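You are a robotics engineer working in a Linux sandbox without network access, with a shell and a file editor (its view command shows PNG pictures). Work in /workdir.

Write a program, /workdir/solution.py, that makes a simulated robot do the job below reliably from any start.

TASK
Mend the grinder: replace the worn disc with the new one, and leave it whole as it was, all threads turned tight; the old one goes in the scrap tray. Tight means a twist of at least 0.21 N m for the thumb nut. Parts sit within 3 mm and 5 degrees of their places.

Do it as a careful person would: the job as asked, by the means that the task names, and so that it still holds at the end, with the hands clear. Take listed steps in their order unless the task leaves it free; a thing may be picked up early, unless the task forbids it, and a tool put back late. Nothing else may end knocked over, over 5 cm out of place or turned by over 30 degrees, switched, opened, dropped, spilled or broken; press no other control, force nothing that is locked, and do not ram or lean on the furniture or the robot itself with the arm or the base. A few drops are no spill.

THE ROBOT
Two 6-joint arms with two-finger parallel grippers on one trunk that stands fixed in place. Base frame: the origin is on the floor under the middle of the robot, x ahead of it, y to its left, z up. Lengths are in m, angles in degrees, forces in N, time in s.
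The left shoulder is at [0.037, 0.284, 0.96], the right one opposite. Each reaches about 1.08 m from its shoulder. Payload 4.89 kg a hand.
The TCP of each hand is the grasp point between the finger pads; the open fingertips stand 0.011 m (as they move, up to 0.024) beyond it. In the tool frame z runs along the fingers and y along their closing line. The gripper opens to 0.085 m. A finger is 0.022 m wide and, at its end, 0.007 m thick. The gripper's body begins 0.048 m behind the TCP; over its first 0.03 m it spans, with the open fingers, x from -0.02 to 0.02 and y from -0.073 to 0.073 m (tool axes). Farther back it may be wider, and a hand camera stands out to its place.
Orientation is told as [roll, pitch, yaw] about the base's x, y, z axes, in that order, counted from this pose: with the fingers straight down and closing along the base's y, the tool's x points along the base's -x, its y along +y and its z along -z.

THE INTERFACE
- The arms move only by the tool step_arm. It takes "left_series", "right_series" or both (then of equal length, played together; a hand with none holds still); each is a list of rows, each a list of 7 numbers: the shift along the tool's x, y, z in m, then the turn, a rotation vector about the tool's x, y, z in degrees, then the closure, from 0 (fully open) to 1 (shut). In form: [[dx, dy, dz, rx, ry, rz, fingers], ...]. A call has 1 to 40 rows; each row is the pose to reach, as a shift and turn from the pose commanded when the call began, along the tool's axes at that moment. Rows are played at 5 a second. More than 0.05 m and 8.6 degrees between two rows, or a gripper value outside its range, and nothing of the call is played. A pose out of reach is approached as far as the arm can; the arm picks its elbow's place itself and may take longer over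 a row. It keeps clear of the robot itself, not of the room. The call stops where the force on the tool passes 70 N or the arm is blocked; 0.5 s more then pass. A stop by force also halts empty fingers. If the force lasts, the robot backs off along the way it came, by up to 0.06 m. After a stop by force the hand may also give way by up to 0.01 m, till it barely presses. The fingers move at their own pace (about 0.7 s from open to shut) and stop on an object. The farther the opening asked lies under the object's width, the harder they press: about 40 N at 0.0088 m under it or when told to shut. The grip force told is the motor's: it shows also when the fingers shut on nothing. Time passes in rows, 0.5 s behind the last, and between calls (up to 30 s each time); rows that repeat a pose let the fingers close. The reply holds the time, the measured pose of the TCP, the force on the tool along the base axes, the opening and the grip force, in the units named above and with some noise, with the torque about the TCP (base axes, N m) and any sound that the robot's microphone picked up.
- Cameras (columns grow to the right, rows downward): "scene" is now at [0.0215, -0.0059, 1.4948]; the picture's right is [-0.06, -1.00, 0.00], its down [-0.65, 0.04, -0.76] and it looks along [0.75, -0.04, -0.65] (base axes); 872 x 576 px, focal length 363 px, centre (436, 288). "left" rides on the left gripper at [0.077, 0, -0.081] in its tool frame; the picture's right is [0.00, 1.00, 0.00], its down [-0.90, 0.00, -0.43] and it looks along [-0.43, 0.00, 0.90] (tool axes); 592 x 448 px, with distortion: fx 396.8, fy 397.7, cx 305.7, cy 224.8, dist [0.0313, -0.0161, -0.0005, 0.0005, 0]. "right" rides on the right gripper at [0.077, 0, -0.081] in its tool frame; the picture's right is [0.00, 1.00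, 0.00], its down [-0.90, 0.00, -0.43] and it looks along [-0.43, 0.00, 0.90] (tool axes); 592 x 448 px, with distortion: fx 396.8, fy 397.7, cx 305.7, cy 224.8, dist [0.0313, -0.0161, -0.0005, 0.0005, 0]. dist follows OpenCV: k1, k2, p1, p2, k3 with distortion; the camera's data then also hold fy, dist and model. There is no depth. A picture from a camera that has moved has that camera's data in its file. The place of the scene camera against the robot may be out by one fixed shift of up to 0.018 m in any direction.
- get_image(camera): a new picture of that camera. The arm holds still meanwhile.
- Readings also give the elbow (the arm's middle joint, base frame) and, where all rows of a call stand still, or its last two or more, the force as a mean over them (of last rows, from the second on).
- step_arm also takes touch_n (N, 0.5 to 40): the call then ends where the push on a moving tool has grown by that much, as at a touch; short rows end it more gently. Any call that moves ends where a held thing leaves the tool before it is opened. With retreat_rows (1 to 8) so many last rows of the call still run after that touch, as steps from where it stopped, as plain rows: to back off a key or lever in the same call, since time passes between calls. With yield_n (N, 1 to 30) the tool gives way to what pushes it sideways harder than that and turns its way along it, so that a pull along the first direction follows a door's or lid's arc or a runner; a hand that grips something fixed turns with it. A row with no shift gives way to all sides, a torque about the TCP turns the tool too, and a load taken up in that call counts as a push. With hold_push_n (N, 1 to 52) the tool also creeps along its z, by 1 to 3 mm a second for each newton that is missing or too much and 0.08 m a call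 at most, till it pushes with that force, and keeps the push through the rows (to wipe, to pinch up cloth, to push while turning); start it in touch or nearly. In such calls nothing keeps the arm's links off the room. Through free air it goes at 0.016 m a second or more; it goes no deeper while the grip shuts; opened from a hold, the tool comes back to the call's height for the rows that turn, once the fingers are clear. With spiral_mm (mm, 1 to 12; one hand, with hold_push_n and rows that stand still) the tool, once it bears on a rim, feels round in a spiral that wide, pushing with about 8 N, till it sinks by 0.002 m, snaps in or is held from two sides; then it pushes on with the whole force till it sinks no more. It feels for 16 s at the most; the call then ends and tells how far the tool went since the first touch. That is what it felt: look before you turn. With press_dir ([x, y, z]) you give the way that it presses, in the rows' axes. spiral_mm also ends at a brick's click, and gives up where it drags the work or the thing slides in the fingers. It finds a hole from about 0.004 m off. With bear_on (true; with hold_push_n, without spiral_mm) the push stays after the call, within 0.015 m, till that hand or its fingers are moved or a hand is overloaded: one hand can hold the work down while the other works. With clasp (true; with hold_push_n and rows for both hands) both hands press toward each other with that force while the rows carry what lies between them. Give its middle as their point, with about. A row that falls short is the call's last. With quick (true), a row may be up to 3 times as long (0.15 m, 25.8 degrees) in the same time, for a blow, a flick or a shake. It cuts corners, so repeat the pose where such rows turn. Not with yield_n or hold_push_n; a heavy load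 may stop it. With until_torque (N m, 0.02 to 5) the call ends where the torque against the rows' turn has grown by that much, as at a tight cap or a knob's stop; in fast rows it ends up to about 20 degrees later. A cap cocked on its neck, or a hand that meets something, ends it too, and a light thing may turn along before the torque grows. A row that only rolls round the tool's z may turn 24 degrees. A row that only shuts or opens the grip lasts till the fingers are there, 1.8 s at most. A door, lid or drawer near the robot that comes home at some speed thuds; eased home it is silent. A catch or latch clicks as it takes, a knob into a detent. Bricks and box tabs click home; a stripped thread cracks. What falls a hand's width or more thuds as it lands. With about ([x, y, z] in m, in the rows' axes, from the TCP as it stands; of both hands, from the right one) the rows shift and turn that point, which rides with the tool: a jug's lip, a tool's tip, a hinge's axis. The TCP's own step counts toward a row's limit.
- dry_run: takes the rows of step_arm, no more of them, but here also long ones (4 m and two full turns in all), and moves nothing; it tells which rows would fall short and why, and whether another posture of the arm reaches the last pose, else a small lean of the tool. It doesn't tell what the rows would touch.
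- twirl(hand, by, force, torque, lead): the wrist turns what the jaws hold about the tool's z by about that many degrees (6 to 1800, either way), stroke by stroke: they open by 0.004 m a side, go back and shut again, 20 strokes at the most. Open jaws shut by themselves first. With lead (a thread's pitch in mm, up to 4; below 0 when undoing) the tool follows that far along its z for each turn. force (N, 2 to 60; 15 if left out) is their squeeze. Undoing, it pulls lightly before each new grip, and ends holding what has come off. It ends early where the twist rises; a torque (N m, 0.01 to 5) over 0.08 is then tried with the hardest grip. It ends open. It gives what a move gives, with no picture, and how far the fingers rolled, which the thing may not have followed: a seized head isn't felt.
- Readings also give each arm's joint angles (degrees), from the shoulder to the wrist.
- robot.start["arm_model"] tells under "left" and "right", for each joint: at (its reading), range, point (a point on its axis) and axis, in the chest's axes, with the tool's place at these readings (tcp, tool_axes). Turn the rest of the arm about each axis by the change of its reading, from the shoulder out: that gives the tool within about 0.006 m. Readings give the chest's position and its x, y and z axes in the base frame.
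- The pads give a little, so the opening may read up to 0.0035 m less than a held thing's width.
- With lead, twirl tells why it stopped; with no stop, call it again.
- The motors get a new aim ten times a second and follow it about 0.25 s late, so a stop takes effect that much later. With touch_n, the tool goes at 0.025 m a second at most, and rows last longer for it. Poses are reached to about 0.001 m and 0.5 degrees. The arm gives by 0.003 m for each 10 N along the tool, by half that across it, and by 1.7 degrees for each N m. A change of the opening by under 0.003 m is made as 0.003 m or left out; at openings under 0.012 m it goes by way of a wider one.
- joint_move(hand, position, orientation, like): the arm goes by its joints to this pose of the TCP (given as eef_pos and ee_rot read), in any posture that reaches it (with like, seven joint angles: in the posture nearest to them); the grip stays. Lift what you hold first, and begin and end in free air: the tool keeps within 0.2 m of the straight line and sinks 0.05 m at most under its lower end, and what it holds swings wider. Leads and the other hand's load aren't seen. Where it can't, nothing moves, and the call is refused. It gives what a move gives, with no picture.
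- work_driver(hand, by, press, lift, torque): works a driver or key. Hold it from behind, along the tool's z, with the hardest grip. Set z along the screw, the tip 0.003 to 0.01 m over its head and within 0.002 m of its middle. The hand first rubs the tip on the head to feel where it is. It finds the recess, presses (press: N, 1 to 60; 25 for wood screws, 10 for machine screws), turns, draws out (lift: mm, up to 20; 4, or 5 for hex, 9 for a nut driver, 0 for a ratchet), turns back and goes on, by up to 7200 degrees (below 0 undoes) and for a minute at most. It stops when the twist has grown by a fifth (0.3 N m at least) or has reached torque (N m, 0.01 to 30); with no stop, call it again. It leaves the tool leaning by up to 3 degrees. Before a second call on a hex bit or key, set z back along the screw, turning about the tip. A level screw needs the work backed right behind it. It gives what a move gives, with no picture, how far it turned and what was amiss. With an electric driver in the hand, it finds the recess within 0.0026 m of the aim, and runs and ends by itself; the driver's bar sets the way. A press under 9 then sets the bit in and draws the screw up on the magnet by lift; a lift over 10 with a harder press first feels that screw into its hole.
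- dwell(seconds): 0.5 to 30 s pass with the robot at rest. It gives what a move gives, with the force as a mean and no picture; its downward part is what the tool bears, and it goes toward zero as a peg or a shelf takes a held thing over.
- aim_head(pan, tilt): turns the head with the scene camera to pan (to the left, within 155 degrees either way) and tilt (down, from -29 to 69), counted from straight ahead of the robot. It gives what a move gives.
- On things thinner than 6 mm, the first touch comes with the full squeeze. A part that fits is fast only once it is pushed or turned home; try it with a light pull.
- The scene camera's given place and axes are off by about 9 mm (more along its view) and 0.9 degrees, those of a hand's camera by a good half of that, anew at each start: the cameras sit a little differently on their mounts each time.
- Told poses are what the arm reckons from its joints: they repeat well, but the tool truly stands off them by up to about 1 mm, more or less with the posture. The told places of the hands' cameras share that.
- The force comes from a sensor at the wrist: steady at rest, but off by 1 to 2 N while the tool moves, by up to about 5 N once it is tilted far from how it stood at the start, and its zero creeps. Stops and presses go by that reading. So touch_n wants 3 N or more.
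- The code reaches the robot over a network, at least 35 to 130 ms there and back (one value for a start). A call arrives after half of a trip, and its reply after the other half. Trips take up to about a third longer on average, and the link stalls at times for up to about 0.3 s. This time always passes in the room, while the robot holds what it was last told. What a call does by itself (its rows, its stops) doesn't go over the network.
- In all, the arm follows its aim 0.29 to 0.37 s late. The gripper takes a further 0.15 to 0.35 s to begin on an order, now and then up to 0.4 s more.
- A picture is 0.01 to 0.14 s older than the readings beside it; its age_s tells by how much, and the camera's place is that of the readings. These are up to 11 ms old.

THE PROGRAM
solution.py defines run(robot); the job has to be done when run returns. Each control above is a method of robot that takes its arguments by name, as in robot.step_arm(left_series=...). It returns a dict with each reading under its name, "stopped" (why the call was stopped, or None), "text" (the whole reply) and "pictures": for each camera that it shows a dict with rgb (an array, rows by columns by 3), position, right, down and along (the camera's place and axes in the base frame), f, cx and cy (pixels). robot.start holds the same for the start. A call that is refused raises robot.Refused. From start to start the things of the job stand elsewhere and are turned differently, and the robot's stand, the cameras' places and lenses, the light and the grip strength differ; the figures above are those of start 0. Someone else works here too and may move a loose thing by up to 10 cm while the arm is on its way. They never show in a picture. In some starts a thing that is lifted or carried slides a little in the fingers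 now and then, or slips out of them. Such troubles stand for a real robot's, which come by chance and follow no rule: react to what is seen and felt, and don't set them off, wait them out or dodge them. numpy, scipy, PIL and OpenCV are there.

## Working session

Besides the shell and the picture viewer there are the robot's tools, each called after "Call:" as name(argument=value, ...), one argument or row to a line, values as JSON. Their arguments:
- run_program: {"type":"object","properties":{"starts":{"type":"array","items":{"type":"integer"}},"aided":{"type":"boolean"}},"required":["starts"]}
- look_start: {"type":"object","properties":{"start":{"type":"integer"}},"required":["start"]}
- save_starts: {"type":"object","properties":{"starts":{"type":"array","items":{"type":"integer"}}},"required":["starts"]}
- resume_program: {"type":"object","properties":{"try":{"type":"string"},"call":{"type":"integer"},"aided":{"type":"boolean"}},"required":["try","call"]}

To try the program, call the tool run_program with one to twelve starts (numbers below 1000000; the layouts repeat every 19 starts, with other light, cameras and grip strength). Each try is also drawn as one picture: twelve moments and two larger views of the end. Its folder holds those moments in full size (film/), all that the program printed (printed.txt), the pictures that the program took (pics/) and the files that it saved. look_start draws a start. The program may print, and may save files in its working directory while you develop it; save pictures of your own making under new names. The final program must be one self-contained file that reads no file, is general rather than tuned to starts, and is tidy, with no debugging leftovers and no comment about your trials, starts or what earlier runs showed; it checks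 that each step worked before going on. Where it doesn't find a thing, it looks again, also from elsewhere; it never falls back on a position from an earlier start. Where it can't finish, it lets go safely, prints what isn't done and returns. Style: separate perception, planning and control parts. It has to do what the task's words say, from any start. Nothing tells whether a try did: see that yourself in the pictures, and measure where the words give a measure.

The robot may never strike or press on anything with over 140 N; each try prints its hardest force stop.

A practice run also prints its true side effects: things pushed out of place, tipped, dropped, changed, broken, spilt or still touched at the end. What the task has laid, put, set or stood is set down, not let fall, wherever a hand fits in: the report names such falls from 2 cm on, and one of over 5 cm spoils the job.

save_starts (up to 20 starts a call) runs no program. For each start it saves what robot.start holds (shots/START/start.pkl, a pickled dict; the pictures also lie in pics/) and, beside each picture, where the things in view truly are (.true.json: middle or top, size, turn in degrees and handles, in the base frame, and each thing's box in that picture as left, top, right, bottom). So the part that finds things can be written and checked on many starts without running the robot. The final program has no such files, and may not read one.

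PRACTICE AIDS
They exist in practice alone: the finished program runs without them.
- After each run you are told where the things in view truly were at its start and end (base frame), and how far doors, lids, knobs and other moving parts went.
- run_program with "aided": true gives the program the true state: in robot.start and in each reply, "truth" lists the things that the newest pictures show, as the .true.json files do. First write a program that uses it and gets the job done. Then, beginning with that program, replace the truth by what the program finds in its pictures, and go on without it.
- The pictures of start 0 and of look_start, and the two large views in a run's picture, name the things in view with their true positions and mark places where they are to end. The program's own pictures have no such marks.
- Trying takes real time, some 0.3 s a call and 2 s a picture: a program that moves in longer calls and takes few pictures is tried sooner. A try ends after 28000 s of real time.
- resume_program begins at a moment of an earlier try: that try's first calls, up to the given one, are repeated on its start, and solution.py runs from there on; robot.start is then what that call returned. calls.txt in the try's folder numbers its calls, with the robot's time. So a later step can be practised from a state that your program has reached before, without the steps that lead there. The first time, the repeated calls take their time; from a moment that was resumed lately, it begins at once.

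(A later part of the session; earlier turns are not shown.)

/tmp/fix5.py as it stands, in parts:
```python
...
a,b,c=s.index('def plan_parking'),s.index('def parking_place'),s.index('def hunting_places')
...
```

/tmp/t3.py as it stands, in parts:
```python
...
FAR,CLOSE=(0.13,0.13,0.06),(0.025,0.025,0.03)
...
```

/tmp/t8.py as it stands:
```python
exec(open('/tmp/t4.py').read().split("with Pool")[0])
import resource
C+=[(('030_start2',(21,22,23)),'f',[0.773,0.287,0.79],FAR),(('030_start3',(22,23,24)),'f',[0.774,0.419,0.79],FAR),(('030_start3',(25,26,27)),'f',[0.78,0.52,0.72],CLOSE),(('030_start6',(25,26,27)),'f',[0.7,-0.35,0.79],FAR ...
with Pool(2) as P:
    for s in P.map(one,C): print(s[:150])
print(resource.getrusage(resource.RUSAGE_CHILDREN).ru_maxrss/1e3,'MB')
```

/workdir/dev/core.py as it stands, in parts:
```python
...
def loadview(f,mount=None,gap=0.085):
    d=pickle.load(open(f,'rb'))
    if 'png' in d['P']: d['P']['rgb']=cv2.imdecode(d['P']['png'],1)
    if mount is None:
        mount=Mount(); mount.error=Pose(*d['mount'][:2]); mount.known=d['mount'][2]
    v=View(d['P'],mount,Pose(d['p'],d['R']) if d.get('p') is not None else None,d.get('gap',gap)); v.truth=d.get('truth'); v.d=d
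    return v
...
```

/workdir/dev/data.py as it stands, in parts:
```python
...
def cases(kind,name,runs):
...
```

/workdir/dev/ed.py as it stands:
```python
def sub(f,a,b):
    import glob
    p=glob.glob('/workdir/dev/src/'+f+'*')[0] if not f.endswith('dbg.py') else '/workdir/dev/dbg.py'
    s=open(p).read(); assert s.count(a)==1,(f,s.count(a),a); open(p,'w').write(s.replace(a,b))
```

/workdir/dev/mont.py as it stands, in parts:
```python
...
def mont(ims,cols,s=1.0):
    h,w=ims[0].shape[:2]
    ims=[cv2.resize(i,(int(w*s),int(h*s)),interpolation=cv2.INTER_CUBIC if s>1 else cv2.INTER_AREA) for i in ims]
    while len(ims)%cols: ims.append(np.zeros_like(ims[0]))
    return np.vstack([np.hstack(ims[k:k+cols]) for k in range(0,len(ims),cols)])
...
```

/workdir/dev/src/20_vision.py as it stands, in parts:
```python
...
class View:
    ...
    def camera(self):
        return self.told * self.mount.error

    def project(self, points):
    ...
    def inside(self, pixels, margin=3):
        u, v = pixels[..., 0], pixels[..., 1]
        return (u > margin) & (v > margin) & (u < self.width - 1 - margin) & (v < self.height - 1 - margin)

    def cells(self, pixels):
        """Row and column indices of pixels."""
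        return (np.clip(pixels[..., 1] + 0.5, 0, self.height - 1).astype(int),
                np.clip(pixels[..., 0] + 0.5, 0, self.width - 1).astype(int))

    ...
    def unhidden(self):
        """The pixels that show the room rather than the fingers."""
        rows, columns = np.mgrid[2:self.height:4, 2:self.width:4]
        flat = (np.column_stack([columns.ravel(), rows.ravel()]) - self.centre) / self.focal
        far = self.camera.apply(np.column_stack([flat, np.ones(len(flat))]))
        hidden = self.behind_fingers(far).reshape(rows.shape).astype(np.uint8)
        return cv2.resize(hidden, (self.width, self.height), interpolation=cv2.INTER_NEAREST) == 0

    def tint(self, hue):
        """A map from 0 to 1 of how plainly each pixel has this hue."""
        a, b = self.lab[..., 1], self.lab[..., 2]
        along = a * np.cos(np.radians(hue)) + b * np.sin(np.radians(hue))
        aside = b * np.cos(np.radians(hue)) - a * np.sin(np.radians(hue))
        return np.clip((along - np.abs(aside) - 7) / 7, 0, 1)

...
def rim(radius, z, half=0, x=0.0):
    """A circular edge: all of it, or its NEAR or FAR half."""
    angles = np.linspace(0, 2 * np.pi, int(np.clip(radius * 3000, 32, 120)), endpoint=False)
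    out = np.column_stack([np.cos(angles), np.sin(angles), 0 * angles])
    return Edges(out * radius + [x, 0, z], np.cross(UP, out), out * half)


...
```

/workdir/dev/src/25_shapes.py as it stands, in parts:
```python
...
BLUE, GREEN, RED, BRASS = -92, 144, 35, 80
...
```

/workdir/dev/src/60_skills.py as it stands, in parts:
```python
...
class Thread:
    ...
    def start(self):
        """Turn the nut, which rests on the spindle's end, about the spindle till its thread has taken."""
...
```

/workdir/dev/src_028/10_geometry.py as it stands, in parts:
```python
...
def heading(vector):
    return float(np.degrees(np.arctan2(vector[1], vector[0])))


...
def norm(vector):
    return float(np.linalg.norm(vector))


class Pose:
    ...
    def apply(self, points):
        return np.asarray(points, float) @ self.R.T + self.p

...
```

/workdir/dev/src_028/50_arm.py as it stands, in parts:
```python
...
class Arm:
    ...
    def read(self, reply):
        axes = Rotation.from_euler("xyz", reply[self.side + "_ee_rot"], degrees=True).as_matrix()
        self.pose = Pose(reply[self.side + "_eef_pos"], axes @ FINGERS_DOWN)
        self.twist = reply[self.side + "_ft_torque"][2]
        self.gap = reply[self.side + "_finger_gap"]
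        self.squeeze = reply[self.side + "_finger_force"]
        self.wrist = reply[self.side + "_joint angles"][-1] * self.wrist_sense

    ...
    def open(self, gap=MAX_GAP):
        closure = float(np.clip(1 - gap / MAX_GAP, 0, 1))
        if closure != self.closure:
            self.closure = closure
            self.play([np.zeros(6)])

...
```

```bash
cd /workdir && sed -n 1,330p dev/src/60_skills.py
```

```text
# ---------------------------------------------------------------------------
# Control: getting about and looking
# ---------------------------------------------------------------------------

class Scout:
    """Moves the empty hands and the head to find and measure things."""

    WHOLE_VIEWS = ((0, 0, 0.27), (-45, 10, 0.26), (-70, 30, 0.24), (0, 38, 0.24), (70, 30, 0.24),
                   (45, 10, 0.26), (0, 15, 0.22))
    CLOSE_VIEWS = ((0, 0.0), (-70, 0.0), (-135, 0.0), (-60, 0.06), (0, 0.07), (65, 0.0), (120, 0.0), (60, 0.04))

    def __init__(self, robot, bench):
        self.robot, self.bench = robot, bench
        self.arms = {side: Arm(robot, side) for side in ("left", "right")}
        self.head_mount = Mount()
        self.grinder_poses = {}

    def nearer_arm(self, point):
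        return min(self.arms.values(), key=lambda arm: norm(point - SHOULDER[arm.side]))

    def go(self, arm, pose):
        """Take an empty hand to a pose, over all things and with the other hand out of the way."""
        for other in self.arms.values():
            if other is not arm and pose is not arm.home:
                self.go_home(other)
        way = route(self.bench, between(arm.side, arm.aim, pose), hand_underside(arm.gap), 0.02, 0.07)
        arm.travel(*way, rest=3)
        if way[-1].p[2] > pose.p[2] + 0.0005 and arm.touches(pose, rest=3):
            raise Mishap(f"the {arm.side} hand met something on its way down")

    def go_home(self, arm):
        if norm(arm.aim.p - arm.home.p) > 0.01:
            self.go(arm, arm.home)

    def look_round(self, pan=0, tilt=45):
        self.robot.aim_head(pan=pan, tilt=tilt)
        return View(self.robot.get_image(camera="scene")["pictures"]["scene"], self.head_mount)

    def look_over(self):
        """With the hands out of the way, note where the table is bare."""
        bench = self.bench
        for arm in self.arms.values():
            self.go_home(arm)
        scene = self.look_round()
        if bench.grinder.pose:
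            bench.bare_table = BareTable(scene, bench.grinder.pose.at_height(bench.table))
        return scene

    def take_stock(self):
        """Look over the table, find what was lost, and see whether that has pushed other things."""
        bench = self.bench
        self.look_over()
        for thing in bench.things():
            if thing.lost:
                self.hunt(thing)
                for other in bench.neighbours(thing):
                    self.sees(self.nearer_arm(other.pose.p), other)

    def look_at(self, arm, point, distance, swing, lean):
        """A view of a point from about this far, or None if that is out of reach."""
        for yaw, farther in product((0.0, heading(point - SHOULDER[arm.side])), (0, 0.03, 0.06, 0.1)):
            pose = viewpoint(arm.side, point, distance + farther, yaw + swing, lean)
            if pose and headroom(self.bench, pose, hand_underside(arm.gap), margin=0.015) > 0.015:
                self.go(arm, pose)
                return arm.look()
        return None

    def views_round(self, arm, point, distance, lean=0):
        """Views of a point from one side after the other."""
        inward = -55 if arm.side == "left" else 55
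        for swing in (0, inward, -inward):
            if view := self.look_at(arm, point, distance, swing, lean):
                yield view

    def close_views(self, arm, thing):
        size = np.abs(thing.shape.points).max(axis=0)
        if thing.toppled:
            return self.views_round(arm, thing.pose.apply(UP * size[2] / 2), 0.14 + size[2], lean=20)
        return self.views_round(arm, thing.pose.apply(UP * size[2]), 0.14 + size[:2].max())

    def survey(self):
        """Find the grinder, calibrate the cameras on it, and find what lies beside it."""
        bench = self.bench
        for arm in self.arms.values():
            arm.open()
            arm.travel(arm.home)
        for pan, tilt in ((0, 45), (25, 40), (-25, 40), (0, 58)):
            scene = self.look_round(pan, tilt)
            bench.guard.pose = Pose([0.8, 0, TABLE_GUESS + FLANGE_HEIGHT])
            if detect(scene, bench.guard, 0.4, rise_spread=0.02):
                break
        else:
            raise Stuck("the grinder is nowhere to be seen")
        glimpse = bench.guard.pose.p
        for side in sorted(self.arms, key=lambda side: -norm(glimpse - SHOULDER[side])):
            self.study_whole(self.arms[side])
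        for part in (bench.worn, bench.washer):
            part.pose = bench.grinder.pose * part.seat
        self.head_mount.error *= Pose(scene.camera.R.T @ (bench.guard.pose.p - glimpse))
        scene = self.look_over()
        for thing in (bench.new, bench.tray):
            thing.pose = bench.grinder.pose.at_height(bench.table)
            if search(scene, thing, 0.6, allowed=partial(bench.vacant, but=thing)) < 2 * LEAST_SCORE:
                self.hunt(thing)

    def study_whole(self, arm):
        """Calibrate a hand's camera on the assembled grinder."""
        bench = self.bench
        for swing in (0, 15, -15):
            first = self.overlook(arm, swing, 0, 0.3)
            if first and detect(first, bench.guard, 0.1, rises=np.linspace(-0.04, 0.04, 11), rise_spread=0.01):
                views = [self.overlook(arm, yaw + swing, *rest) for yaw, *rest in self.WHOLE_VIEWS]
                if calibrate(arm.mount, list(filter(None, views)), bench.guard, bench.nut, bench.feeder):
                    break
        else:
            raise Stuck(f"the {arm.side} camera can't make out the grinder")
        bench.grinder.pose = self.grinder_poses[arm.side] = grinder_pose(bench.guard, bench.nut, bench.feeder)
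        arm.travel(arm.home)

    def overlook(self, arm, yaw, lean, distance):
        """A view of the assembled grinder with the fingers higher than the feeder, or None if out of reach."""
        guard = self.bench.guard.pose.p
        pose = viewpoint(arm.side, guard + [0.025, 0, 0.057], distance, yaw, lean)
        pose = pose and pose.at_height(max(pose.p[2], guard[2] + 0.165))
        if not (pose and reaches(arm.side, pose)):
            return None
        arm.travel(pose, rest=3)
        return arm.look()

    def feel_height(self, arm):
        """Touch the top of the nut, which fixes all heights on the grinder."""
        bench = self.bench
        top = bench.grinder.pose.p + UP * (bench.nut.seat.p[2] + bench.nut.height + finger_tip(0))
        self.go(arm, Pose(top + UP * 0.025, attitude()))
        arm.shut()
        touched = arm.touches(arm.aim.at_height(top[2] - 0.008), force=3.0, pace=0.003)
        rise = arm.pose.p[2] - top[2]
        arm.travel(arm.aim.raised(0.02))
        if not touched or abs(rise) > 0.006:
            raise Mishap("the nut wasn't felt where it was seen")
        bench.grinder.pose = bench.grinder.pose.raised(rise)

    def study_spindle(self, arm):
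        """Look at the spindle from close by and all round, to fix its axis for this hand and camera."""
        bench, views = self.bench, []
        target = Body(OPEN_GRINDER, bench.grinder.pose)
        arm.open(0.07)
        for yaw, rise in self.CLOSE_VIEWS:
            poses = (Pose(target.pose.p + UP * (0.09 + rise), attitude(yaw, lean)) for lean in LEANS)
            if pose := next((pose for pose in poses if reaches(arm.side, pose)), None):
                self.go(arm, pose)
                views.append(arm.look())
        if len(views) < 3:
            return
        if not recalibrate(arm.mount, views, target):
            raise Mishap("the spindle isn't plain to see")
        bench.grinder.pose = self.grinder_poses[arm.side] = target.pose

    def sees(self, arm, thing):
        """Look closely at where a thing should lie, if need be from two sides. True if it is there."""
        return any(measure_flat(view, thing, self.bench.things(but=thing))
                   for view in islice(self.close_views(arm, thing), 2))

    def examine(self, arm, thing):
        """Measure from three sides a thing that may sit high or askew. True if it is there."""
        views = list(self.close_views(arm, thing))
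        return measure_askew(views, thing, self.bench.things(but=thing), (0.025, 0.025, 0.03))

    def makes_out(self, arm, thing):
        """Measure a thing as it is thought to lie, and more thoroughly if that fits badly. True if it is there."""
        seen = not thing.toppled and self.sees(arm, thing)
        return (seen and thing.support > FAIR_SUPPORT) or self.examine(arm, thing) or seen

    def locate(self, arm, thing):
        """Measure a thing from close by, after a hunt for it if it isn't where it was."""
        for _ in range(4):
            before = thing.pose.p
            if not self.makes_out(arm, thing):
                self.hunt(thing)
            elif norm(thing.pose.p - before) < 0.015:
                return
        raise Mishap(f"the {thing.name} can't be made out from close by")

    def hunt(self, thing):
        """Look for a thing from high above, in wider and wider rings round where it was."""
        last, thing.lost = thing.pose, False
        for place in hunting_places(self.bench, last.p):
            for _ in self.sightings(thing, upright(place, last.yaw)):
                if self.makes_out(self.nearer_arm(thing.pose.p), thing):
                    return
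        thing.rest_at(last)
        raise Stuck(f"the {thing.name} is nowhere to be found")

    def sightings(self, thing, place):
        """Put the thing, in turn, at each pose near a place where it seems to be: flat on the table, or askew."""
        arm, others, views = self.nearer_arm(place.p), self.bench.things(but=thing), []
        arm.open()
        for view in self.views_round(arm, place.p + UP * 0.02, 0.31):
            views.append(view)
            thing.rest_at(place)
            if detect(view, thing, 0.16, others, allowed=partial(self.bench.vacant, but=thing)):
                yield
        thing.rest_at(place.raised(0.05))
        if measure_askew(views, thing, others, (0.13, 0.13, 0.06)) and thing.support > FAIR_SUPPORT:
            yield


# ---------------------------------------------------------------------------
# Control: a part in the hand
# ---------------------------------------------------------------------------

class Hold:
    """A part in a hand; `held` is its pose in the tool's frame."""

    HOME, NEARLY_HOME, DOWN = 0.0018, 0.003, 0.006

    def __init__(self, bench, arm, part, grip, held):
        self.bench, self.arm, self.part, self.grip, self.held = bench, arm, part, grip, held
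        self.origin, self.from_seat = part.pose, bench.over_seat(part)

    @property
    def firm(self):
        width = self.grip.width
        return self.arm.closure == 1 and max(width - 0.0045, 0.0015) < self.arm.gap < width + 0.0025

    def check(self):
        """Make sure that the fingers still have the part, and note where that is."""
        self.part.pose = self.arm.pose * self.held
        if not self.firm:
            raise Mishap(f"the {self.part.name} isn't in the fingers")

    def measure(self):
        """See how the part sits in the fingers."""
        self.check()
        view = self.arm.look()
        self.part.pose = view.tool * self.held
        measure_held(view, self.part)
        self.held = view.tool.inverse() * self.part.pose

    def tool_at(self, place):
        return place * self.held.inverse()

    def height_over(self, place):
        """How much higher than the place the part is; if it seems high, a look tells whether it has slid."""
        self.check()
        if self.part.pose.p[2] - place.p[2] > self.HOME:
            self.measure()
        return self.part.pose.p[2] - place.p[2]

    def lift(self):
        """Draw the part up with care till it is clear of all that is under it."""
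        part = self.part
        under = self.bench.heights(part.pose.apply(part.underside), but=part).max()
        snagged = self.arm.touches(self.arm.aim.raised(max(under - part.pose.p[2], 0) + 0.008), force=12.0)
        self.check()
        if snagged:
            raise Mishap(f"the {part.name} is caught")

    def carry(self, place):
        """Take the part to above the place, high enough over all things to allow for a slide in the fingers."""
        arm, part = self.arm, self.part
        points = np.vstack([hand_underside(arm.gap), self.held.apply(part.hull)])
        way = between(arm.side, arm.aim, self.tool_at(place))
        try:
            arm.travel(*route(self.bench, way, points, 0.035, 0.045, but=part))
            self.measure()
            arm.travel(self.tool_at(place.at_height(part.pose.p[2])), rest=3)
        finally:
            self.check()

    def lower(self, place):
        """Go down till the part bears. Returns how much higher than the place it then is."""
        self.arm.touches(self.tool_at(place).raised(-0.008), pace=0.003)
        return self.height_over(place)

    def lay(self, place):
        """Set the part on a level surface."""
        self.carry(place)
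        if abs(self.lower(place)) > self.DOWN:
            raise Mishap(f"the place for the {self.part.name} isn't clear")

    def seat(self, place):
        """Put the part on to the spindle, the post or the bowl, feeling for the way where it sticks."""
        for _ in range(3):
            self.carry(place)
            high, before = self.lower(place), np.inf
            while self.HOME < high < before - 0.001:
                self.arm.feel_for_hole()
                high, before = self.height_over(place), high
            if high <= self.NEARLY_HOME:
                return
            self.lift()
        raise Mishap(f"the {self.part.name} won't go home")

    def release(self):
        """Open the fingers and draw them up off the part."""
        self.arm.open(self.grip.opening)
        self.arm.travel(self.arm.aim.raised(self.grip.depth + 0.02), rest=0)

    def put_back(self):
        """Set the part down where it was taken from, or failing that, on what is under it."""
        try:
            if norm((self.part.pose.p - self.origin.p)[:2]) > 0.005:
                self.lift()
                (self.seat if self.from_seat else self.lay)(self.origin)
                return
        except Mishap as mishap:
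            print(f"It can't be put back: {mishap}.")
        if self.firm:
            self.arm.touches(self.arm.aim.at_height(self.bench.table))
            self.part.pose = self.arm.pose * self.held

    def note_fall(self):
        """Reckon where the part fell: back into its seat, or a little behind where the hand has stopped."""
        bench, part = self.bench, self.part
        if bench.over_seat(part, within=0.02):
            part.rest_at(bench.grinder.pose * part.seat)
        else:
            back = self.origin.p - part.pose.p
            part.pose = part.pose.shifted(back * 0.05 / max(norm(back), 0.05)).at_height(bench.table)
            part.lost = True

    def abandon(self):
        """After a mishap, set down what is still held, and open the fingers."""
        arm, part = self.arm, self.part
        if self.firm:
            self.put_back()
        if arm.closure == 1 and not self.firm:
            self.note_fall()
        self.release()
```

```bash
cd /workdir && sed -n 331,640p dev/src/60_skills.py; cat /tmp/t4.py; cat dev/topple.py; cat dev/dbg.py
```

```text
        arm.roll(-arm.wrist)


# ---------------------------------------------------------------------------
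# Control: the thread
# ---------------------------------------------------------------------------

class Thread:
    """Turns the thumb nut on the spindle, stroke by stroke; `seat` is where the nut sits when tight."""

    STROKE, LAST_STROKE = 288, 200
    TIGHT, TIGHT_ENOUGH = 0.35, 0.27

    def __init__(self, hold, seat):
        self.hold, self.arm, self.nut, self.seat = hold, hold.arm, hold.part, seat

    def regrip(self, wrist):
        """Let go of the nut, turn the wrist to this angle, see how high the nut is, and take it again.
        Returns the twist that is read with open fingers."""
        hold, arm, nut = self.hold, self.arm, self.nut
        arm.open(nut.grip.opening)
        arm.roll(wrist - arm.wrist)
        hold.held = nut.grip.pose(0).inverse()
        nut.pose = upright([*self.seat.p[:2], max(nut.pose.p[2], self.seat.p[2])], arm.aim.yaw + 180)
        arm.travel(hold.tool_at(nut.pose))
        zero = arm.twist
        fit([arm.look()], [nut], [Unknown(nut, [0.0003, 0.0003, 0.002, 0, 0, 0])], reaches=(5, 3, 2, 1.5))
        height = nut.pose.p[2]
        arm.shut()
        hold.check()
        nut.pose = nut.pose.at_height(height)
        return zero

    def stroke(self, angle, **options):
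        """Take a new grip and turn the nut (above 0: on). True if the whole stroke was made."""
        self.regrip(-angle / 2)
        whole = self.arm.roll(angle, PITCH, **options)
        self.nut.pose = self.nut.pose.raised(-PITCH * (self.arm.wrist + angle / 2) / 360)
        return whole

    def is_free(self):
        """Try the held nut with a light pull."""
        return not self.arm.touches(self.arm.aim.raised(0.005), force=6.0, pace=0.0025)

    def unscrew(self):
        """Turn the nut off; it stays in the fingers."""
        for _ in range(18):
            self.stroke(-self.STROKE)
            if self.is_free():
                self.arm.roll(-self.arm.wrist)
                return
        raise Stuck("the thumb nut won't come off")

    def start(self):
        """Turn the nut, which rests on the spindle's end, about the spindle till its thread has taken."""
        arm, axis = self.arm, Pose(self.seat.p)
        arm.move(*(axis * upright(-UP * (0.001 + PITCH * turned / 360), -turned) * axis.inverse() * arm.aim
                   for turned in np.arange(0, self.STROKE / 2 - arm.wrist, 8)))
        self.hold.check()
        if self.is_free():
            raise Mishap("the thumb nut's thread didn't take")

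    def screw_down(self):
        """Run the nut down, slowly where it is nearly home, and turn it tight."""
        for _ in range(24):
            far = self.nut.pose.p[2] - self.seat.p[2] > 0.002
            angle, pace = (self.STROKE, 24) if far else (self.LAST_STROKE, 5)
            if not self.stroke(angle, pace=pace, until_torque=0.12) and self.tighten():
                return
        raise Stuck("the thumb nut won't go tight")

    def tighten(self):
        """Turn the nut in small steps, reading the twist after each. True once it is tight."""
        zero, most = self.regrip(-60.0), 0.0
        for _ in range(50):
            self.arm.roll(1.2 if most > 0.08 else 2.5, PITCH)
            most = max(most, self.arm.twist - zero)
            if most > self.TIGHT:
                break
        print(f"The thumb nut took a twist of {most:.2f} N m.")
        return most > self.TIGHT_ENOUGH


# ---------------------------------------------------------------------------
# Control: the steps of the job
# ---------------------------------------------------------------------------

class Fitter:
    """Takes parts off and puts them on, trying again where a step goes wrong."""

    TRIES = 8

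    def __init__(self, robot):
        self.bench = Bench()
        self.scout = Scout(robot, self.bench)
        self.arms = self.scout.arms
        self.hold = None

    @property
    def sides(self):
        """Both sides, that of the hand nearer to the grinder first."""
        return sorted(self.arms, key=lambda side: norm(self.bench.grinder.pose.p - SHOULDER[side]))

    def seat_of(self, part, side):
        """The part's place on the grinder, as this hand has measured it."""
        return self.scout.grinder_poses[side] * part.seat

    def persist(self, step, *arguments):
        """Do a step; after a mishap, free the hand, take stock of the table and begin the step anew."""
        trouble = None
        for _ in range(self.TRIES):
            try:
                if trouble:
                    print(f"Trying again: {trouble}.")
                    self.free_hand()
                    self.scout.take_stock()
                return step(*arguments)
            except Mishap as mishap:
                trouble = mishap
        raise Stuck(str(trouble))

    def free_hand(self):
        hold, self.hold = self.hold, None
        if hold:
            hold.abandon()

    def let_go(self):
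        hold, self.hold = self.hold, None
        hold.release()

    def choose(self, part, planner):
        """Find the part, and the best plan that `planner` gives for either hand, or None."""
        sides = self.sides[:1] if part is self.bench.nut and self.bench.over_seat(part) else self.sides
        measured = []
        while True:
            plan = min(filter(None, map(planner, sides)), default=None,
                       key=lambda plan: plan.cost + 4 * (plan.side != sides[0]))
            arm = self.arms[plan.side] if plan else self.scout.nearer_arm(part.pose.p)
            if arm in measured:
                return plan
            self.scout.locate(arm, part)
            measured.append(arm)

    def pick(self, part, plan):
        """Take up a part as planned."""
        if not plan:
            raise Mishap(f"there is no grip on the {part.name}")
        bench, arm = self.bench, self.arms[plan.side]
        hold = Hold(bench, arm, part, plan.grip, plan.held)
        tool = hold.tool_at(part.pose)
        back = -tool.R[:, 2] if part.toppled else part.pose.R[:, 2]
        arm.open(plan.grip.opening)
        self.scout.go(arm, tool.shifted(back * (plan.grip.depth + 0.012)))
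        if not is_there(arm.look(), part, bench.things(but=part)):
            part.lost = True
            raise Mishap(f"the {part.name} has been moved")
        self.hold = hold
        if arm.touches(hold.tool_at(part.pose)):
            raise Mishap(f"the fingers met something on their way to the {part.name}")
        if part is bench.nut and bench.over_seat(part):
            Thread(hold, self.seat_of(part, arm.side)).unscrew()
        else:
            arm.shut()
        hold.measure()
        hold.lift()

    def fetch(self, part, planner):
        """Take up a part, after parking it anew if no grip serves both here and there. Returns the plan."""
        plan = self.choose(part, planner)
        if not plan:
            self.park(part)
            plan = self.choose(part, planner)
        self.pick(part, plan)
        return plan

    def park(self, part):
        """Set a part down on a bare place of the table."""
        bench = self.bench
        plan = self.choose(part, lambda side: plan_parking(bench, side, part))
        self.pick(part, plan)
        self.hold.lay(plan.goal)
        if plan.goal.tilt < 60:
            part.rest_at(upright(part.pose.p, part.pose.yaw).at_height(bench.table))
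        self.let_go()
        if not self.scout.makes_out(self.arms[plan.side], part):
            part.lost = True
            raise Mishap(f"the {part.name} isn't where it was set down")
        if part.toppled:
            raise Mishap(f"the {part.name} doesn't stand on its foot yet")

    def take_off(self, part):
        """See to it that a part of the grinder lies on the table."""
        if not self.bench.lies_free(part):
            self.park(part)

    def lies_in_tray(self, part):
        """Look whether a part lies in the scrap tray."""
        bench, scout = self.bench, self.scout
        arm = scout.nearer_arm(bench.tray.pose.p)
        scout.locate(arm, bench.tray)
        return scout.sees(arm, part) and bench.in_tray(part)

    def scrap(self, part):
        """Lay a part in the scrap tray."""
        bench = self.bench
        self.scout.locate(self.scout.nearer_arm(bench.tray.pose.p), bench.tray)
        plan = self.fetch(part, lambda side: plan_grip(bench, side, part, bench.tray.pose.raised(TRAY_FLOOR)))
        self.hold.lay(plan.goal)
        part.pose = upright(part.pose.p).at_height(plan.goal.p[2])
        self.let_go()
        if not self.lies_in_tray(part):
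            raise Mishap(f"the {part.name} isn't in the tray")

    def keep_scrapped(self, part):
        """See to it that a part still lies in the scrap tray."""
        if not self.lies_in_tray(part):
            self.scrap(part)

    def sits_in_place(self, part, side):
        """Look from three sides whether a part sits in its place."""
        seat = self.seat_of(part, side) * part.sag
        if not self.scout.examine(self.arms[side], part):
            return False
        off = seat.inverse() * part.pose
        return max(norm(off.p), part.radius * np.radians(off.tilt)) < 0.0028

    def mount(self, part):
        """See to it that a part sits in its place on the grinder."""
        if self.bench.over_seat(part) and self.sits_in_place(part, self.sides[0]):
            return
        plan = self.fetch(part, lambda side: plan_grip(self.bench, side, part, self.seat_of(part, side)))
        self.hold.seat(plan.goal)
        self.let_go()
        if not self.sits_in_place(part, plan.side):
            raise Mishap(f"the {part.name} doesn't sit in its place")

    def screw_on(self):
        """Put the nut on and turn it tight."""
        side, nut = self.sides[0], self.bench.nut
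        seat = self.seat_of(nut, side)
        plan = self.fetch(nut, lambda hand: hand == side and plan_grip(self.bench, side, nut, seat.raised(THREAD),
                                                                       leans=(0,), goal_yaw=90.0))
        self.hold.seat(plan.goal)
        thread = Thread(self.hold, seat)
        thread.start()
        thread.screw_down()
        self.let_go()
        if not self.sits_in_place(nut, side):
            raise Mishap("the thumb nut doesn't sit in its place")

    def true_up(self):
        """With the guard off, measure the spindle exactly."""
        near, far = self.sides
        self.scout.feel_height(self.arms[near])
        for side in (far, near):
            self.scout.study_spindle(self.arms[side])
        for part in (self.bench.worn, self.bench.washer, self.bench.nut):
            part.pose = self.seat_of(part, near)

    def stand_clear(self):
        self.free_hand()
        for arm in self.arms.values():
            self.scout.go_home(arm)


# ---------------------------------------------------------------------------
# The job
# ---------------------------------------------------------------------------

def run(robot):
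    fitter = Fitter(robot)
    bench = fitter.bench
    steps = [
        ("find the grinder, the new disc and the tray", fitter.scout.survey),
        ("take the drip feeder off", fitter.take_off, bench.feeder),
        ("take the splash guard off", fitter.take_off, bench.guard),
        ("measure the spindle", fitter.true_up),
        ("take the thumb nut off", fitter.take_off, bench.nut),
        ("take the clamp washer off", fitter.take_off, bench.washer),
        ("lay the worn disc in the scrap tray", fitter.scrap, bench.worn),
        ("put the new disc on", fitter.mount, bench.new),
        ("put the clamp washer on", fitter.mount, bench.washer),
        ("screw the thumb nut tight", fitter.screw_on),
        ("put the splash guard on", fitter.mount, bench.guard),
        ("put the drip feeder on", fitter.mount, bench.feeder),
        ("make sure that the worn disc is still in the tray", fitter.keep_scrapped, bench.worn),
    ]
    for index, (_, *step) in enumerate(steps):
        try:
            fitter.persist(*step)
        except (Stuck, robot.Refused) as trouble:
            print(f"Stopped: {trouble}. Not done: {'; '.join(left[0] for left in steps[index:])}.")
            break
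    else:
        print("The grinder is whole again with the new disc, and the worn one is in the scrap tray.")
    try:
        fitter.stand_clear()
    except (Mishap, robot.Refused) as trouble:
        print(f"The hands aren't clear: {trouble}.")
exec(open('/tmp/t2.py').read().split("if __name__")[0])
m=Mount(); m.error=Pose(*pickle.load(open('/tmp/m217.pkl','rb'))); m.known=True
FAR,CLOSE=(0.13,0.13,0.06),(0.025,0.025,0.03)
def vs(c):
    r,ns=c
    return [picview(f'runs/{r}/pics/{n}_left.png',m) if r.startswith('029') else loadview(f'runs/{r}/v{n:03d}.pkl') for n in ns]
exec('C='+open('/tmp/t3.py').read().split('C=')[1].split('def one')[0])
def bore(v,pose):
    ends=[pose,pose*Pose([0,0,0.018],turn([180,0,0]))]; e=min((0,1),key=lambda e:v.camera.R[:,2]@-ends[e].R[:,2])
    return e,round(v.camera.R[:,2]@ends[e].R[:,2],2),round(search(v,Body(NUT_BORE,ends[e]),0.0015),2)
def one(a):
    c,k,p,sp=a; V=vs(c); b=Body(NUT if k=='nut' else FEEDER,Pose(p)); t=time.time()
    s0=fit_askew(V,b.shape,b.pose,[],sp).support
    r=measure_askew(V,b,[],sp)
    return '%s %s %s s%.2f (standing %.2f) mid %s axis %s %.1fs'%(c,k,r,b.support,s0,b.pose.apply([0,0,0.009 if k=='nut' else 0.03])*1e3,np.round(b.pose.R[:,2],2).tolist(),time.time()-t)+(str([tuple(map(float,bore(v,b.pose))) for v in V]) if r and k=='nut' else '')
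def up(a):
    f,p,_,_=a; v=loadview(f); b=Body(NUT,Pose(p))
    return (bore(v,b.pose)[2] if detect(v,b,0.005) else -1),f
with Pool(os.cpu_count()) as P:
    for s in P.map(one,C): print(s)
    A=[c for c in cases('detect','thumb nut',['021','022','024','026','027']) if c[3]<3]
    R=sorted(P.map(up,A),reverse=True); print(len(R),R[:6])


# ===== development only: topple the nut and the feeder to exercise the righting =====
import random as _random
_SALT=0; _WRONG=0.4
_I=dict(rng=None,seen=set(),wrong=False)
_lower=Hold.lower
def _lower_inj(s,place):
    if _I['rng'] is None: _I['rng']=_random.Random(int(s.arm.robot.start['pictures']['scene']['rgb'].sum())+_SALT)
    rng=_I['rng']
    if s.part.wall_grip and s.part.name not in _I['seen']:
        _I['seen'].add(s.part.name)
        for _ in range(200):
            h=rng.uniform(-100,100); R=spun(h).R@turn([0,-rng.uniform(58,68),0])@spun(-h).R@attitude(rng.uniform(-150,150))
            end=Pose([rng.uniform(0.72,0.84),s.arm.aim.p[1],0.77],R)
            way=route(s.bench,between(s.arm.side,s.arm.aim,end),np.vstack([hand_underside(s.arm.gap),s.held.apply(s.part.hull)]),0.02,0.02,but=s.part)
            if all(reaches(s.arm.side,w) for w in way) and way[-1].p[2]<0.86 and posture(s.arm.side,way[-1]).forearm_end[2]>0.83 and (way[-1]*s.held).p[2]<0.80 and s.bench.room((way[-1]*s.held).p[None],but=s.part)[0]>0.06: break
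        else: return _lower(s,place)
        s.arm.travel(*way); s.arm.open(0.06); s.arm.travel(s.arm.aim.raised(0.03)); s.arm.shut()
        log('INJECT',s.part.name,'row',(way[-1]*s.held).p*1e3)
        _I['wrong']=s.part.name=='thumb nut' and rng.random()<_WRONG
        s.check()
    return _lower(s,place)
Hold.lower=_lower_inj
_pp=plan_parking
def plan_parking(bench,side,part):
    if _I['wrong'] and part.toppled:
        part.pose=right_end(part)
    return _pp(bench,side,part)
def right_end(part):
    a=_I.setdefault('axis',part.pose.R[:,2])
    return part.pose*Pose([0,0,0.018],turn([180,0,0])) if part.pose.R[:,2]@a>0 else part.pose
_pk=Fitter.pick
def _pick_inj(s,part,plan):
    if _I['wrong'] and part.toppled:
        _I['wrong']=False; part.pose=right_end(part); log('WRONG WAY on purpose')
    return _pk(s,part,plan)
Fitter.pick=_pick_inj


# ===== development hooks (not part of the program) =====
import pickle, traceback, time as _time
np.set_printoptions(precision=1,suppress=True,linewidth=200)
_LOG=open('log.txt','w'); _S=dict(n=0,t=0,truth={},calls=0)
def log(*a):
    print('%6.1f #%d'%(_S['t'],_S['calls']),*a,file=_LOG); _LOG.flush()
def save(view,name,reply=None):
    P=dict(png=cv2.imencode('.png',view.rgb)[1],position=view.told.p,right=view.told.R[:,0],down=view.told.R[:,1],along=view.told.R[:,2],f=view.focal[0],fy=view.focal[1],cx=view.centre[0],cy=view.centre[1],dist=view.dist)
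    pickle.dump(dict(P=P,p=None if view.tool is None else view.tool.p,R=None if view.tool is None else view.tool.R,gap=view.gap,mount=(view.mount.error.p,view.mount.error.R,view.mount.known),truth=list(_S['truth'].values())),open(name+'.pkl','wb'))
class _Spy:
    def __init__(s,r): s.r=r; s.start=r.start; s.Refused=r.Refused
    def __getattr__(s,k):
        f=getattr(s.r,k)
        def g(**kw):
            r=f(**kw); _S['calls']+=1; _S['t']=r.get('time',_S['t'])
            if k=='get_image': _S['truth']={t['name']:t for t in r.get('truth',[])}
            if k=='step_arm':
                side='left' if 'left_series' in kw else 'right'
                extra=[l for l in r['text'].split('\n') if not l.startswith(('left_','right_','left joints','right joints','time','chest','head','stopped in'))]
                rows=kw[side+'_series']
                if len(rows)==1 and 1<rows[0][5]<3 and rows[0][6]==1: log('   twist',r[side+'_ft_torque'][2])
                if r['stopped'] or extra: log('   .',side,np.array(r[side+'_eef_pos'])*1e3,'gap',r[side+'_finger_gap'],'F',r[side+'_ft_force'],{a:b for a,b in kw.items() if 'series' not in a and a!='press_dir'},(r['stopped'] or '').replace('the force on the tool changed by as much as was asked','touch')[11:110],extra or '')
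            return r
        return g
def true_foot(body):
    t=_S['truth'].get(body.name)
    if not t: return None
    c=np.array(t['centre'],float); h={'drip feeder':0.0305,'splash guard':0.02,'thumb nut':0.009,'clamp washer':0.0045,'scrap tray':0.014}.get(body.name,0.012)
    off=np.array([0.0195,-0.005,h]) if body.name=='drip feeder' else np.array([0,0,h])
    return c-body.pose.R@off,t
def cmp(body):
    s='%s p%s yaw %.1f tilt %.1f s%.2f'%(body.name,body.pose.p*1e3,body.pose.yaw,body.pose.tilt,body.support)+(' axis %.0f'%heading(body.pose.R[:,2]) if body.toppled else '')
    tf=true_foot(body)
    if tf: s+=' | err %s true yaw %s tilt %s'%((body.pose.p-tf[0])*1e3,tf[1]['yaw'],tf[1].get('tilt'))
    return s
_vi=View.__init__
def _view_init(s,*a,**k):
    _vi(s,*a,**k); _S['n']+=1; s.n=_S['n']; save(s,'v%03d'%s.n)
View.__init__=_view_init
_search=search
def search(view,body,*a,**k):
    r=_search(view,body,*a,**k); _S['score']=r; return r
_detect=detect
def detect(view,body,*a,**k):
    t=_time.process_time(); r=_detect(view,body,*a,**k)
    if body.name: log('  detect v%d'%view.n,r,'score %.2f'%_S['score'],cmp(body),'%.1fs'%(_time.process_time()-t))
    return r
_mh=measure_held
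def measure_held(view,part,*a):
    b=part.pose; t=_time.process_time(); r=_mh(view,part,*a); d=b.inverse()*part.pose
    log('  held v%d'%view.n,part.support>=LEAST_SUPPORT,cmp(part),'change',d.p*1e3,turn_vector(d.R),'%.1fs'%(_time.process_time()-t))
def alltruth(scout):
    for cam in ('scene',*[k for k,a in scout.arms.items() if norm(a.aim.p-a.home.p)>0.02]):
        scout.robot.get_image(camera=cam)
        log('   TRUTH',cam,'; '.join('%s %s y%s t%s'%(k,np.round(np.array(t.get('centre',t.get('top')))*1e3).astype(int).tolist(),t.get('yaw'),t.get('tilt')) for k,t in _S['truth'].items()))
def _wrap(cls,name,after=None):
    f=getattr(cls,name)
    def g(s,*a,**k):
        log(name,*[getattr(x,'name',None) or getattr(x,'side',None) or (x.p*1e3 if isinstance(x,Pose) else x if isinstance(x,(int,float,str)) else '') for x in a])
        try: r=f(s,*a,**k)
        except Mishap as e:
            log('  MISHAP in',name,e)
            if name in ('park','scrap','mount','screw_on'): alltruth(s.scout)
            e.args=(e.args[0],)
            raise
        if after: log('  ->',after(s,r,*a))
        return r
    setattr(cls,name,g)
_m=lambda s,r,arm,*a:'mount %s %s grinder %s yaw %.2f'%(arm.mount.error.p*1e3,np.round(turn_vector(arm.mount.error.R),2).tolist(),s.bench.grinder.pose.p*1e3,s.bench.grinder.pose.yaw)
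_wrap(Scout,'study_whole',lambda s,r,arm:_m(s,r,arm)+' supp %.2f %.2f %.2f'%(s.bench.guard.support,s.bench.nut.support,s.bench.feeder.support))
_wrap(Scout,'study_spindle',_m); _wrap(Scout,'feel_height',_m); _wrap(Scout,'hunt')
for _n in ('park','scrap','mount','screw_on','free_hand'): _wrap(Fitter,_n)
_wrap(Thread,'tighten'); _wrap(Hold,'put_back')
_wrap(Fitter,'sits_in_place',lambda s,r,part,side:'%s off %s'%(r,(part.pose.p-(s.seat_of(part,side)*part.sag).p)*1e3))
_wrap(Fitter,'choose',lambda s,r,*a:r and '%s lean %.0f yaw %.0f goal %s yaw %.0f'%(r.side,180-r.held.tilt,wrap((a[0].pose*r.held.inverse()).yaw+180),r.goal.p*1e3,r.goal.yaw)+(' WALL pick %.0f set %.0f part %.0f'%(180-(a[0].pose*r.held.inverse()).tilt,180-(r.goal*r.held.inverse()).tilt,r.goal.tilt) if r.grip is a[0].wall_grip else ''))
_rg=Thread.regrip
def _regrip(s,*a):
    r=_rg(s,*a); log('  regrip',cmp(s.nut),'zero',r); return r
Thread.regrip=_regrip
_ma=measure_askew
def measure_askew(views,body,*a):
    t=_time.process_time(); r=_ma(views,body,*a); log('  askew v%d'%(views[0].n if views else -1),r,cmp(body),len(views),'%.1fs'%(_time.process_time()-t)); return r
_wrap(Hold,'lower',lambda s,r,*a:'high %.1f'%(r*1e3)); _wrap(Hold,'seat',lambda s,r,*a:cmp(s.part))
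_run=run
def run(robot):
    try: _run(_Spy(robot))
    except Exception: print(traceback.format_exc()[-900:]); log(traceback.format_exc())
```

```bash
cd /workdir && cat > /tmp/fix7.py <<'EOF'
import sys; sys.path.insert(0,'dev')
from ed import sub
sub('20', """    pivots = start.apply(pivot) + chance.uniform(-spans, spans, (int(np.prod(1 + spans / 0.0045)), 3))
""", """    middle = start.p if spotted and start.tilt < STEEP else start.apply(pivot)
    pivots = middle + chance.uniform(-spans, spans, (int(np.prod(1 + spans / 0.0045)), 3))
""")
sub('20', """NEAR, FAR = 1, -1
""", """NEAR, FAR = 1, -1
STEEP = 50.0
""")
sub('20', "pieces=(), steepest=50.0, toppled=None", "pieces=(), steepest=STEEP, toppled=None")
sub('30', "start.tilt > 50:", "start.tilt > STEEP:")
EOF
python3 /tmp/fix7.py && dev/mk.sh && cat dev/data.py dev/core.py /tmp/t2.py /tmp/t3.py && time python3 /tmp/t8.py
```

```text
exec(open('/workdir/dev/core.py').read().replace('__file__','"/workdir/dev/core.py"'))
import re,sys,time
sys.path.insert(0,'/workdir/dev'); from mont import mont
np.set_printoptions(precision=1,suppress=True,linewidth=200)
num=lambda s:np.array(s.split(),float)
H={'drip feeder':0.0305,'splash guard':0.02,'thumb nut':0.009,'clamp washer':0.0045,'scrap tray':0.014}
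def cases(kind,name,runs):
    for f in sorted(sum([glob.glob(f'/workdir/runs/{a}_start*/log.txt') for a in runs],[])):
        dz=0
        for l in open(f):
            m=re.search(r'-> mount .* grinder \[(.*?)\]',l)
            if m: dz=num(m[1])[2]/1e3-.802
            m=re.search(kind+r' v(\d+) (\w+) (?:score \S+ )?'+name+r' p\[(.*?)\] yaw (\S+) tilt (\S+) s(\S+) \| err \[(.*?)\] true yaw (\S+) tilt (\S+)',l)
            if m:
                p=(num(m[3])-num(m[7]))/1e3
                if name=='clamp washer' and abs(p[2]-.8265)<1e-4: p[2]=.826
                if name=='clamp washer' and abs(p[2]-.7395)<1e-4: p[2]=.74
                yield f[:-7]+'v%03d.pkl'%int(m[1]),p+[0,0,dz],float(m[4]),float(m[9]) if m[9]!='None' else 0
import os,glob
_d=os.path.dirname(os.path.abspath(__file__))
for _f in sorted(glob.glob(_d+'/src/*.py')): exec(compile(open(_f).read(),_f,'exec'))
import pickle
def loadview(f,mount=None,gap=0.085):
    d=pickle.load(open(f,'rb'))
    if 'png' in d['P']: d['P']['rgb']=cv2.imdecode(d['P']['png'],1)
    if mount is None:
        mount=Mount(); mount.error=Pose(*d['mount'][:2]); mount.known=d['mount'][2]
    v=View(d['P'],mount,Pose(d['p'],d['R']) if d.get('p') is not None else None,d.get('gap',gap)); v.truth=d.get('truth'); v.d=d
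    return v
def draw(view,bodies,s=2,others=(),crop=None,flip=True):
    im=cv2.resize(view.rgb[:,:,::-1],None,fx=s,fy=s,interpolation=cv2.INTER_CUBIC)
    allp=[]
    for b in bodies:
        m=Matches(view,b,[*bodies,*others],1.5)
        if not len(m.local): continue
        px=view.project(b.pose.apply(m.local)); e=m.errors(); allp.append(px)
        for p,w,ee in zip(px,m.weights,e):
            c=(0,255,0) if (w>0.2 and abs(ee)<1) else (0,0,255)
            cv2.circle(im,tuple(np.round(((p+0.5)*s-0.5)*16).astype(int)),16,c,-1,cv2.LINE_AA,4)
    if crop and allp:
        c=(np.vstack(allp).min(0)+np.vstack(allp).max(0))/2*s
        im=cv2.getRectSubPix(im,(crop,crop),(float(round(c[0]))+.5,float(round(c[1]))+.5))
    return im[::-1,::-1].copy() if flip else im
exec(open('/workdir/dev/data.py').read())
import json
from multiprocessing import Pool
cv2.setNumThreads(1)
def picview(f,mount,gap=0.085):
    P=json.load(open(f[:-4]+'.json')); P['rgb']=cv2.imread(f)[:,:,::-1]
    told=Pose(P['position'],Rotation.from_matrix(np.column_stack([P['right'],P['down'],P['along']])).as_matrix())
    return View(P,mount,told*HAND_CAMERA.inverse(),gap)
def calib(r,side,y):
    fs=sorted(glob.glob(r+'/pics/0[0-4]*_%s.png'%side))[1:]
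    b=Bench(); b.guard.pose=Pose([0.8,y,0.802]); m=Mount()
    print(calibrate(m,[picview(f,m) for f in fs[1:8]],b.guard,b.nut,b.feeder),m.error.p*1e3)
    return m
if __name__=='__main__':
    r='runs/029_start217'; m=calib(r,'left',0.05); pickle.dump((m.error.p,m.error.R),open('/tmp/m217.pkl','wb'))
    ims=[]
    for f in sorted(glob.glob(r+'/pics/2[2-9]*_left.png')):
        v=picview(f,m); c=v.project(np.array([0.85,0.258,0.755]))
        if v.inside(c,20):
            a=v.camera.p-[0.85,0.258,0.755]; lab=v.lab[int(c[1])-3:int(c[1])+4,int(c[0])-3:int(c[0])+4].mean((0,1))
            print(f[-12:-9],'d%.2f'%norm(a),np.round(a/norm(a),2).tolist(),'hue %.0f'%heading(lab[1:]),end='; ')
            s=int(0.06/v.pixel_size(np.array([0.85,0.258,0.755])))
            ims.append(cv2.resize(cv2.getRectSubPix(v.rgb[:,:,::-1].copy(),(s,s),tuple(map(float,c))),(150,150),interpolation=cv2.INTER_CUBIC))
    cv2.imwrite('/tmp/m.png',mont(ims[:16],8,1))
exec(open('/tmp/t2.py').read().split("if __name__")[0])
m=Mount(); m.error=Pose(*pickle.load(open('/tmp/m217.pkl','rb'))); m.known=True
FAR,CLOSE=(0.13,0.13,0.06),(0.025,0.025,0.03)
def vs(c):
    r,ns=c
    return [picview(f'runs/{r}/pics/{n}_left.png',m) if r.startswith('029') else loadview(f'runs/{r}/v{n:03d}.pkl') for n in ns]
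C=[(('029_start217',(222,240,259)),'nut',[0.82,0.24,0.79],FAR),(('029_start217',(232,235,238)),'nut',[0.85,0.25,0.745],CLOSE),
   (('029_start217',(250,253,257)),'nut',[0.84,0.265,0.745],CLOSE),(('027_start13',(64,65,66)),'nut',[0.69,0.285,0.74],CLOSE),
   (('027_start5',(153,154,155)),'f',[0.83,-0.45,0.79],FAR),(('027_start10',(21,22,23)),'f',[0.85,-0.15,0.79],FAR),
   (('026_start9',(21,22,28)),'f',[0.8,-0.3,0.79],FAR),(('026_start11',(21,22,26)),'f',[0.8,-0.25,0.79],FAR),
   (('027_start5',(153,154,155)),'nut',[0.83,-0.45,0.79],FAR),(('027_start10',(21,22,23)),'nut',[0.85,-0.15,0.79],FAR),(('029_start217',(222,240,259)),'f',[0.82,0.15,0.79],FAR)]
def one(a):
    c,k,p,sp=a; V=vs(c); b=Body(TOPPLED_NUT if k=='nut' else TOPPLED_FEEDER,Pose(p)); t=time.time()
    r=measure_askew(V,b,[],sp)
    s='%s %s %s s%.2f mid %s axis %s %.1fs'%(c,k,r,b.support,b.pose.apply([0,0,0.009 if k=='nut' else 0.03])*1e3,np.round(b.pose.R[:,2],2).tolist(),time.time()-t)
    return s,[cv2.resize(draw(v,[b],2,crop=int(2*(0.06 if k=='nut' else 0.11)/v.pixel_size(b.pose.p))//2*2),(150,150),interpolation=cv2.INTER_AREA) for v in V] if r else []
R=Pool(os.cpu_count()).map(one,C)
for s,_ in R: print(s)
cv2.imwrite('/tmp/m.png',mont(sum([i for _,i in R],[]),9,1))
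('029_start217', (222, 240, 259)) nut True s0.92 (standing 0.45) mid [850.6 258.2 754.8] axis [-0.07, -0.99, -0.08] 13.9s[(0.0, 0.04, 0.7), (0.0, 0.4,
('029_start217', (232, 235, 238)) nut True s0.93 (standing 0.00) mid [850.1 258.3 756.9] axis [0.07, 0.99, 0.07] 5.3s[(1.0, 0.04, 0.69), (1.0, 0.4, 0.
('029_start217', (250, 253, 257)) nut True s0.83 (standing 0.33) mid [850.  258.3 757.2] axis [0.08, 0.99, 0.08] 5.2s[(1.0, 0.04, 0.77), (1.0, 0.39, 0
('027_start13', (64, 65, 66)) nut True s0.72 (standing 0.72) mid [686.3 280.6 749.5] axis [0.0, -0.03, -1.0] 2.9s[(0.0, 0.9, 0.66), (0.0, 0.91, 0.73),
('027_start5', (153, 154, 155)) f True s0.83 (standing 0.00) mid [ 868.3 -459.3  764.3] axis [0.21, 0.98, -0.03] 6.5s
('027_start10', (21, 22, 23)) f True s0.84 (standing 0.00) mid [ 915.5 -132.8  762.7] axis [0.42, 0.91, -0.02] 25.5s
('026_start9', (21, 22, 28)) f True s0.74 (standing 0.43) mid [ 806.8 -231.3  766.5] axis [0.32, 0.94, 0.08] 6.2s
('026_start11', (21, 22, 26)) f True s0.83 (standing 0.51) mid [ 791.3 -192.4  763.6] axis [-0.3, 0.95, 0.07] 9.0s
('027_start5', (153, 154, 155)) nut False s0.32 (standing 0.00) mid [ 830. -450.  799.] axis [0.0, 0.0, 1.0] 13.8s
('027_start10', (21, 22, 23)) nut False s0.47 (standing 0.00) mid [ 850. -150.  799.] axis [0.0, 0.0, 1.0] 19.4s
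('029_start217', (222, 240, 259)) f False s0.00 (standing 0.00) mid [820. 150. 820.] axis [0.0, 0.0, 1.0] 3.4s
('030_start2', (21, 22, 23)) f True s0.76 (standing 0.32) mid [710.9 301.8 762.4] axis [-0.95, -0.33, 0.0] 11.1s
('030_start3', (22, 23, 24)) f True s0.85 (standing 0.00) mid [776.9 517.3 761.5] axis [-0.46, 0.89, -0.01] 6.3s
('030_start3', (25, 26, 27)) f False s0.43 (standing 0.39) mid [780. 520. 750.] axis [0.0, 0.0, 1.0] 3.7s
('030_start6', (25, 26, 27)) f True s0.93 (standing 0.00) mid [ 640.6 -316.2  762.6] axis [-1.0, -0.04, -0.01] 7.2s
('030_start6', (76, 77, 78)) nut True s0.89 (standing 0.44) mid [ 759.9 -394.2  753.7] axis [-0.16, -0.98, 0.06] 5.2s[(1.0, 0.13, 0.76), (1.0, 0.45, 0
311.528 MB
real	1m18.116s
user	2m23.396s
sys	0m1.295s
```

```bash
cd /workdir && cat > /tmp/t10.py <<'EOF'
exec(open('/workdir/dev/data.py').read())
A=[c for c in cases('detect','thumb nut',['021','022','024','026','027','030']) if c[3]<3]
print(len(A))
R=[]
for f,p,yaw,t in A:
    v=loadview(f)
    pts=np.vstack([rim(0.009,0.018).points[::4]+p])
    px=v.project(pts); c=v.cells(px); sh=v.inside(px)&v.unhidden[c]
    if sh.sum()<4: continue
    lab=v.lab[c][sh].mean(0)
    R.append((float(v.tint(BRASS)[c][sh].mean()),f[14:],lab.round().tolist(),round(heading(lab[1:])),round(norm(v.camera.p-p),2)))
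R.sort()
for r in R[:12]: print(r)
print(np.percentile([r[3] for r in R],[0,5,50,95,100]))
EOF
python3 /tmp/t10.py; cat runs/029_start217/printed.txt; ls runs/029_start217/pics | wc -l
```

```text
431
(0.0, '021_start11/v047.pkl', [40.0, 45.0, 33.0], 36, 0.36)
(0.0, '021_start11/v056.pkl', [45.0, 1.0, 7.0], 80, 0.35)
(1.0, '021_start10/v034.pkl', [58.0, 13.0, 51.0], 76, 0.18)
(1.0, '021_start10/v035.pkl', [53.0, 15.0, 48.0], 73, 0.16)
(1.0, '021_start10/v036.pkl', [59.0, 13.0, 51.0], 75, 0.18)
(1.0, '021_start10/v037.pkl', [53.0, 15.0, 47.0], 73, 0.16)
(1.0, '021_start10/v048.pkl', [62.0, 13.0, 53.0], 76, 0.18)
(1.0, '021_start10/v071.pkl', [58.0, 12.0, 50.0], 76, 0.18)
(1.0, '021_start10/v072.pkl', [53.0, 14.0, 47.0], 73, 0.16)
(1.0, '021_start10/v083.pkl', [58.0, 13.0, 50.0], 75, 0.18)
(1.0, '021_start11/v034.pkl', [46.0, 12.0, 42.0], 74, 0.17)
(1.0, '021_start11/v035.pkl', [51.0, 13.0, 46.0], 74, 0.23)
[36. 71. 75. 80. 90.]
Trying again: the thumb nut isn't in the fingers.
Trying again: there is no grip on the thumb nut.
Trying again: there is no grip on the thumb nut.
Trying again: there is no grip on the thumb nut.
Trying again: there is no grip on the thumb nut.
Stopped: there is no grip on the thumb nut. Not done: take the thumb nut off; take the clamp washer off; lay the worn disc in the scrap tray; put the new disc on; put the clamp washer on; screw the thumb nut tight; put the splash guard on; put the drip feeder on; make sure that the worn disc is still in the tray.
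222
```

```bash
cd /workdir && ls runs/029_start217/pics | grep png | tail -42 | tr '\n' ' '; python3 - <<'EOF'
import cv2,glob,sys
sys.path.insert(0,'dev'); from mont import mont
fs=sorted(glob.glob('runs/029_start217/pics/*.png'))
fs=[f for f in fs if 218<=int(f.split('/')[-1][:3])<=275][:20]
ims=[cv2.putText(cv2.resize(cv2.imread(f),(296,224),interpolation=cv2.INTER_AREA),f.split('/')[-1][:9],(4,16),0,0.5,(0,0,255),1) for f in fs]
cv2.imwrite('/tmp/m.png',mont(ims,5,1))
EOF
```

```text
259_left.png 261_left.png 263_left.png 267_left.png 270_left.png 273_left.png 276_left.png 279_left.png 282_left.png 284_left.png 286_left.png 288_left.png 291_left.png 295_left.png 298_left.png 301_left.png 304_left.png 307_left.png 309_left.png 311_left.png 313_left.png 315_left.png 318_left.png 320_left.png 322_left.png 324_left.png 327_left.png 329_left.png 331_left.png 333_left.png 335_left.png 340_right.png 342_right.png 344_right.png 348_scene.png 351_right.png 355_scene.png 358_right.png 362_scene.png 365_right.png 369_scene.png 372_right.png 
```

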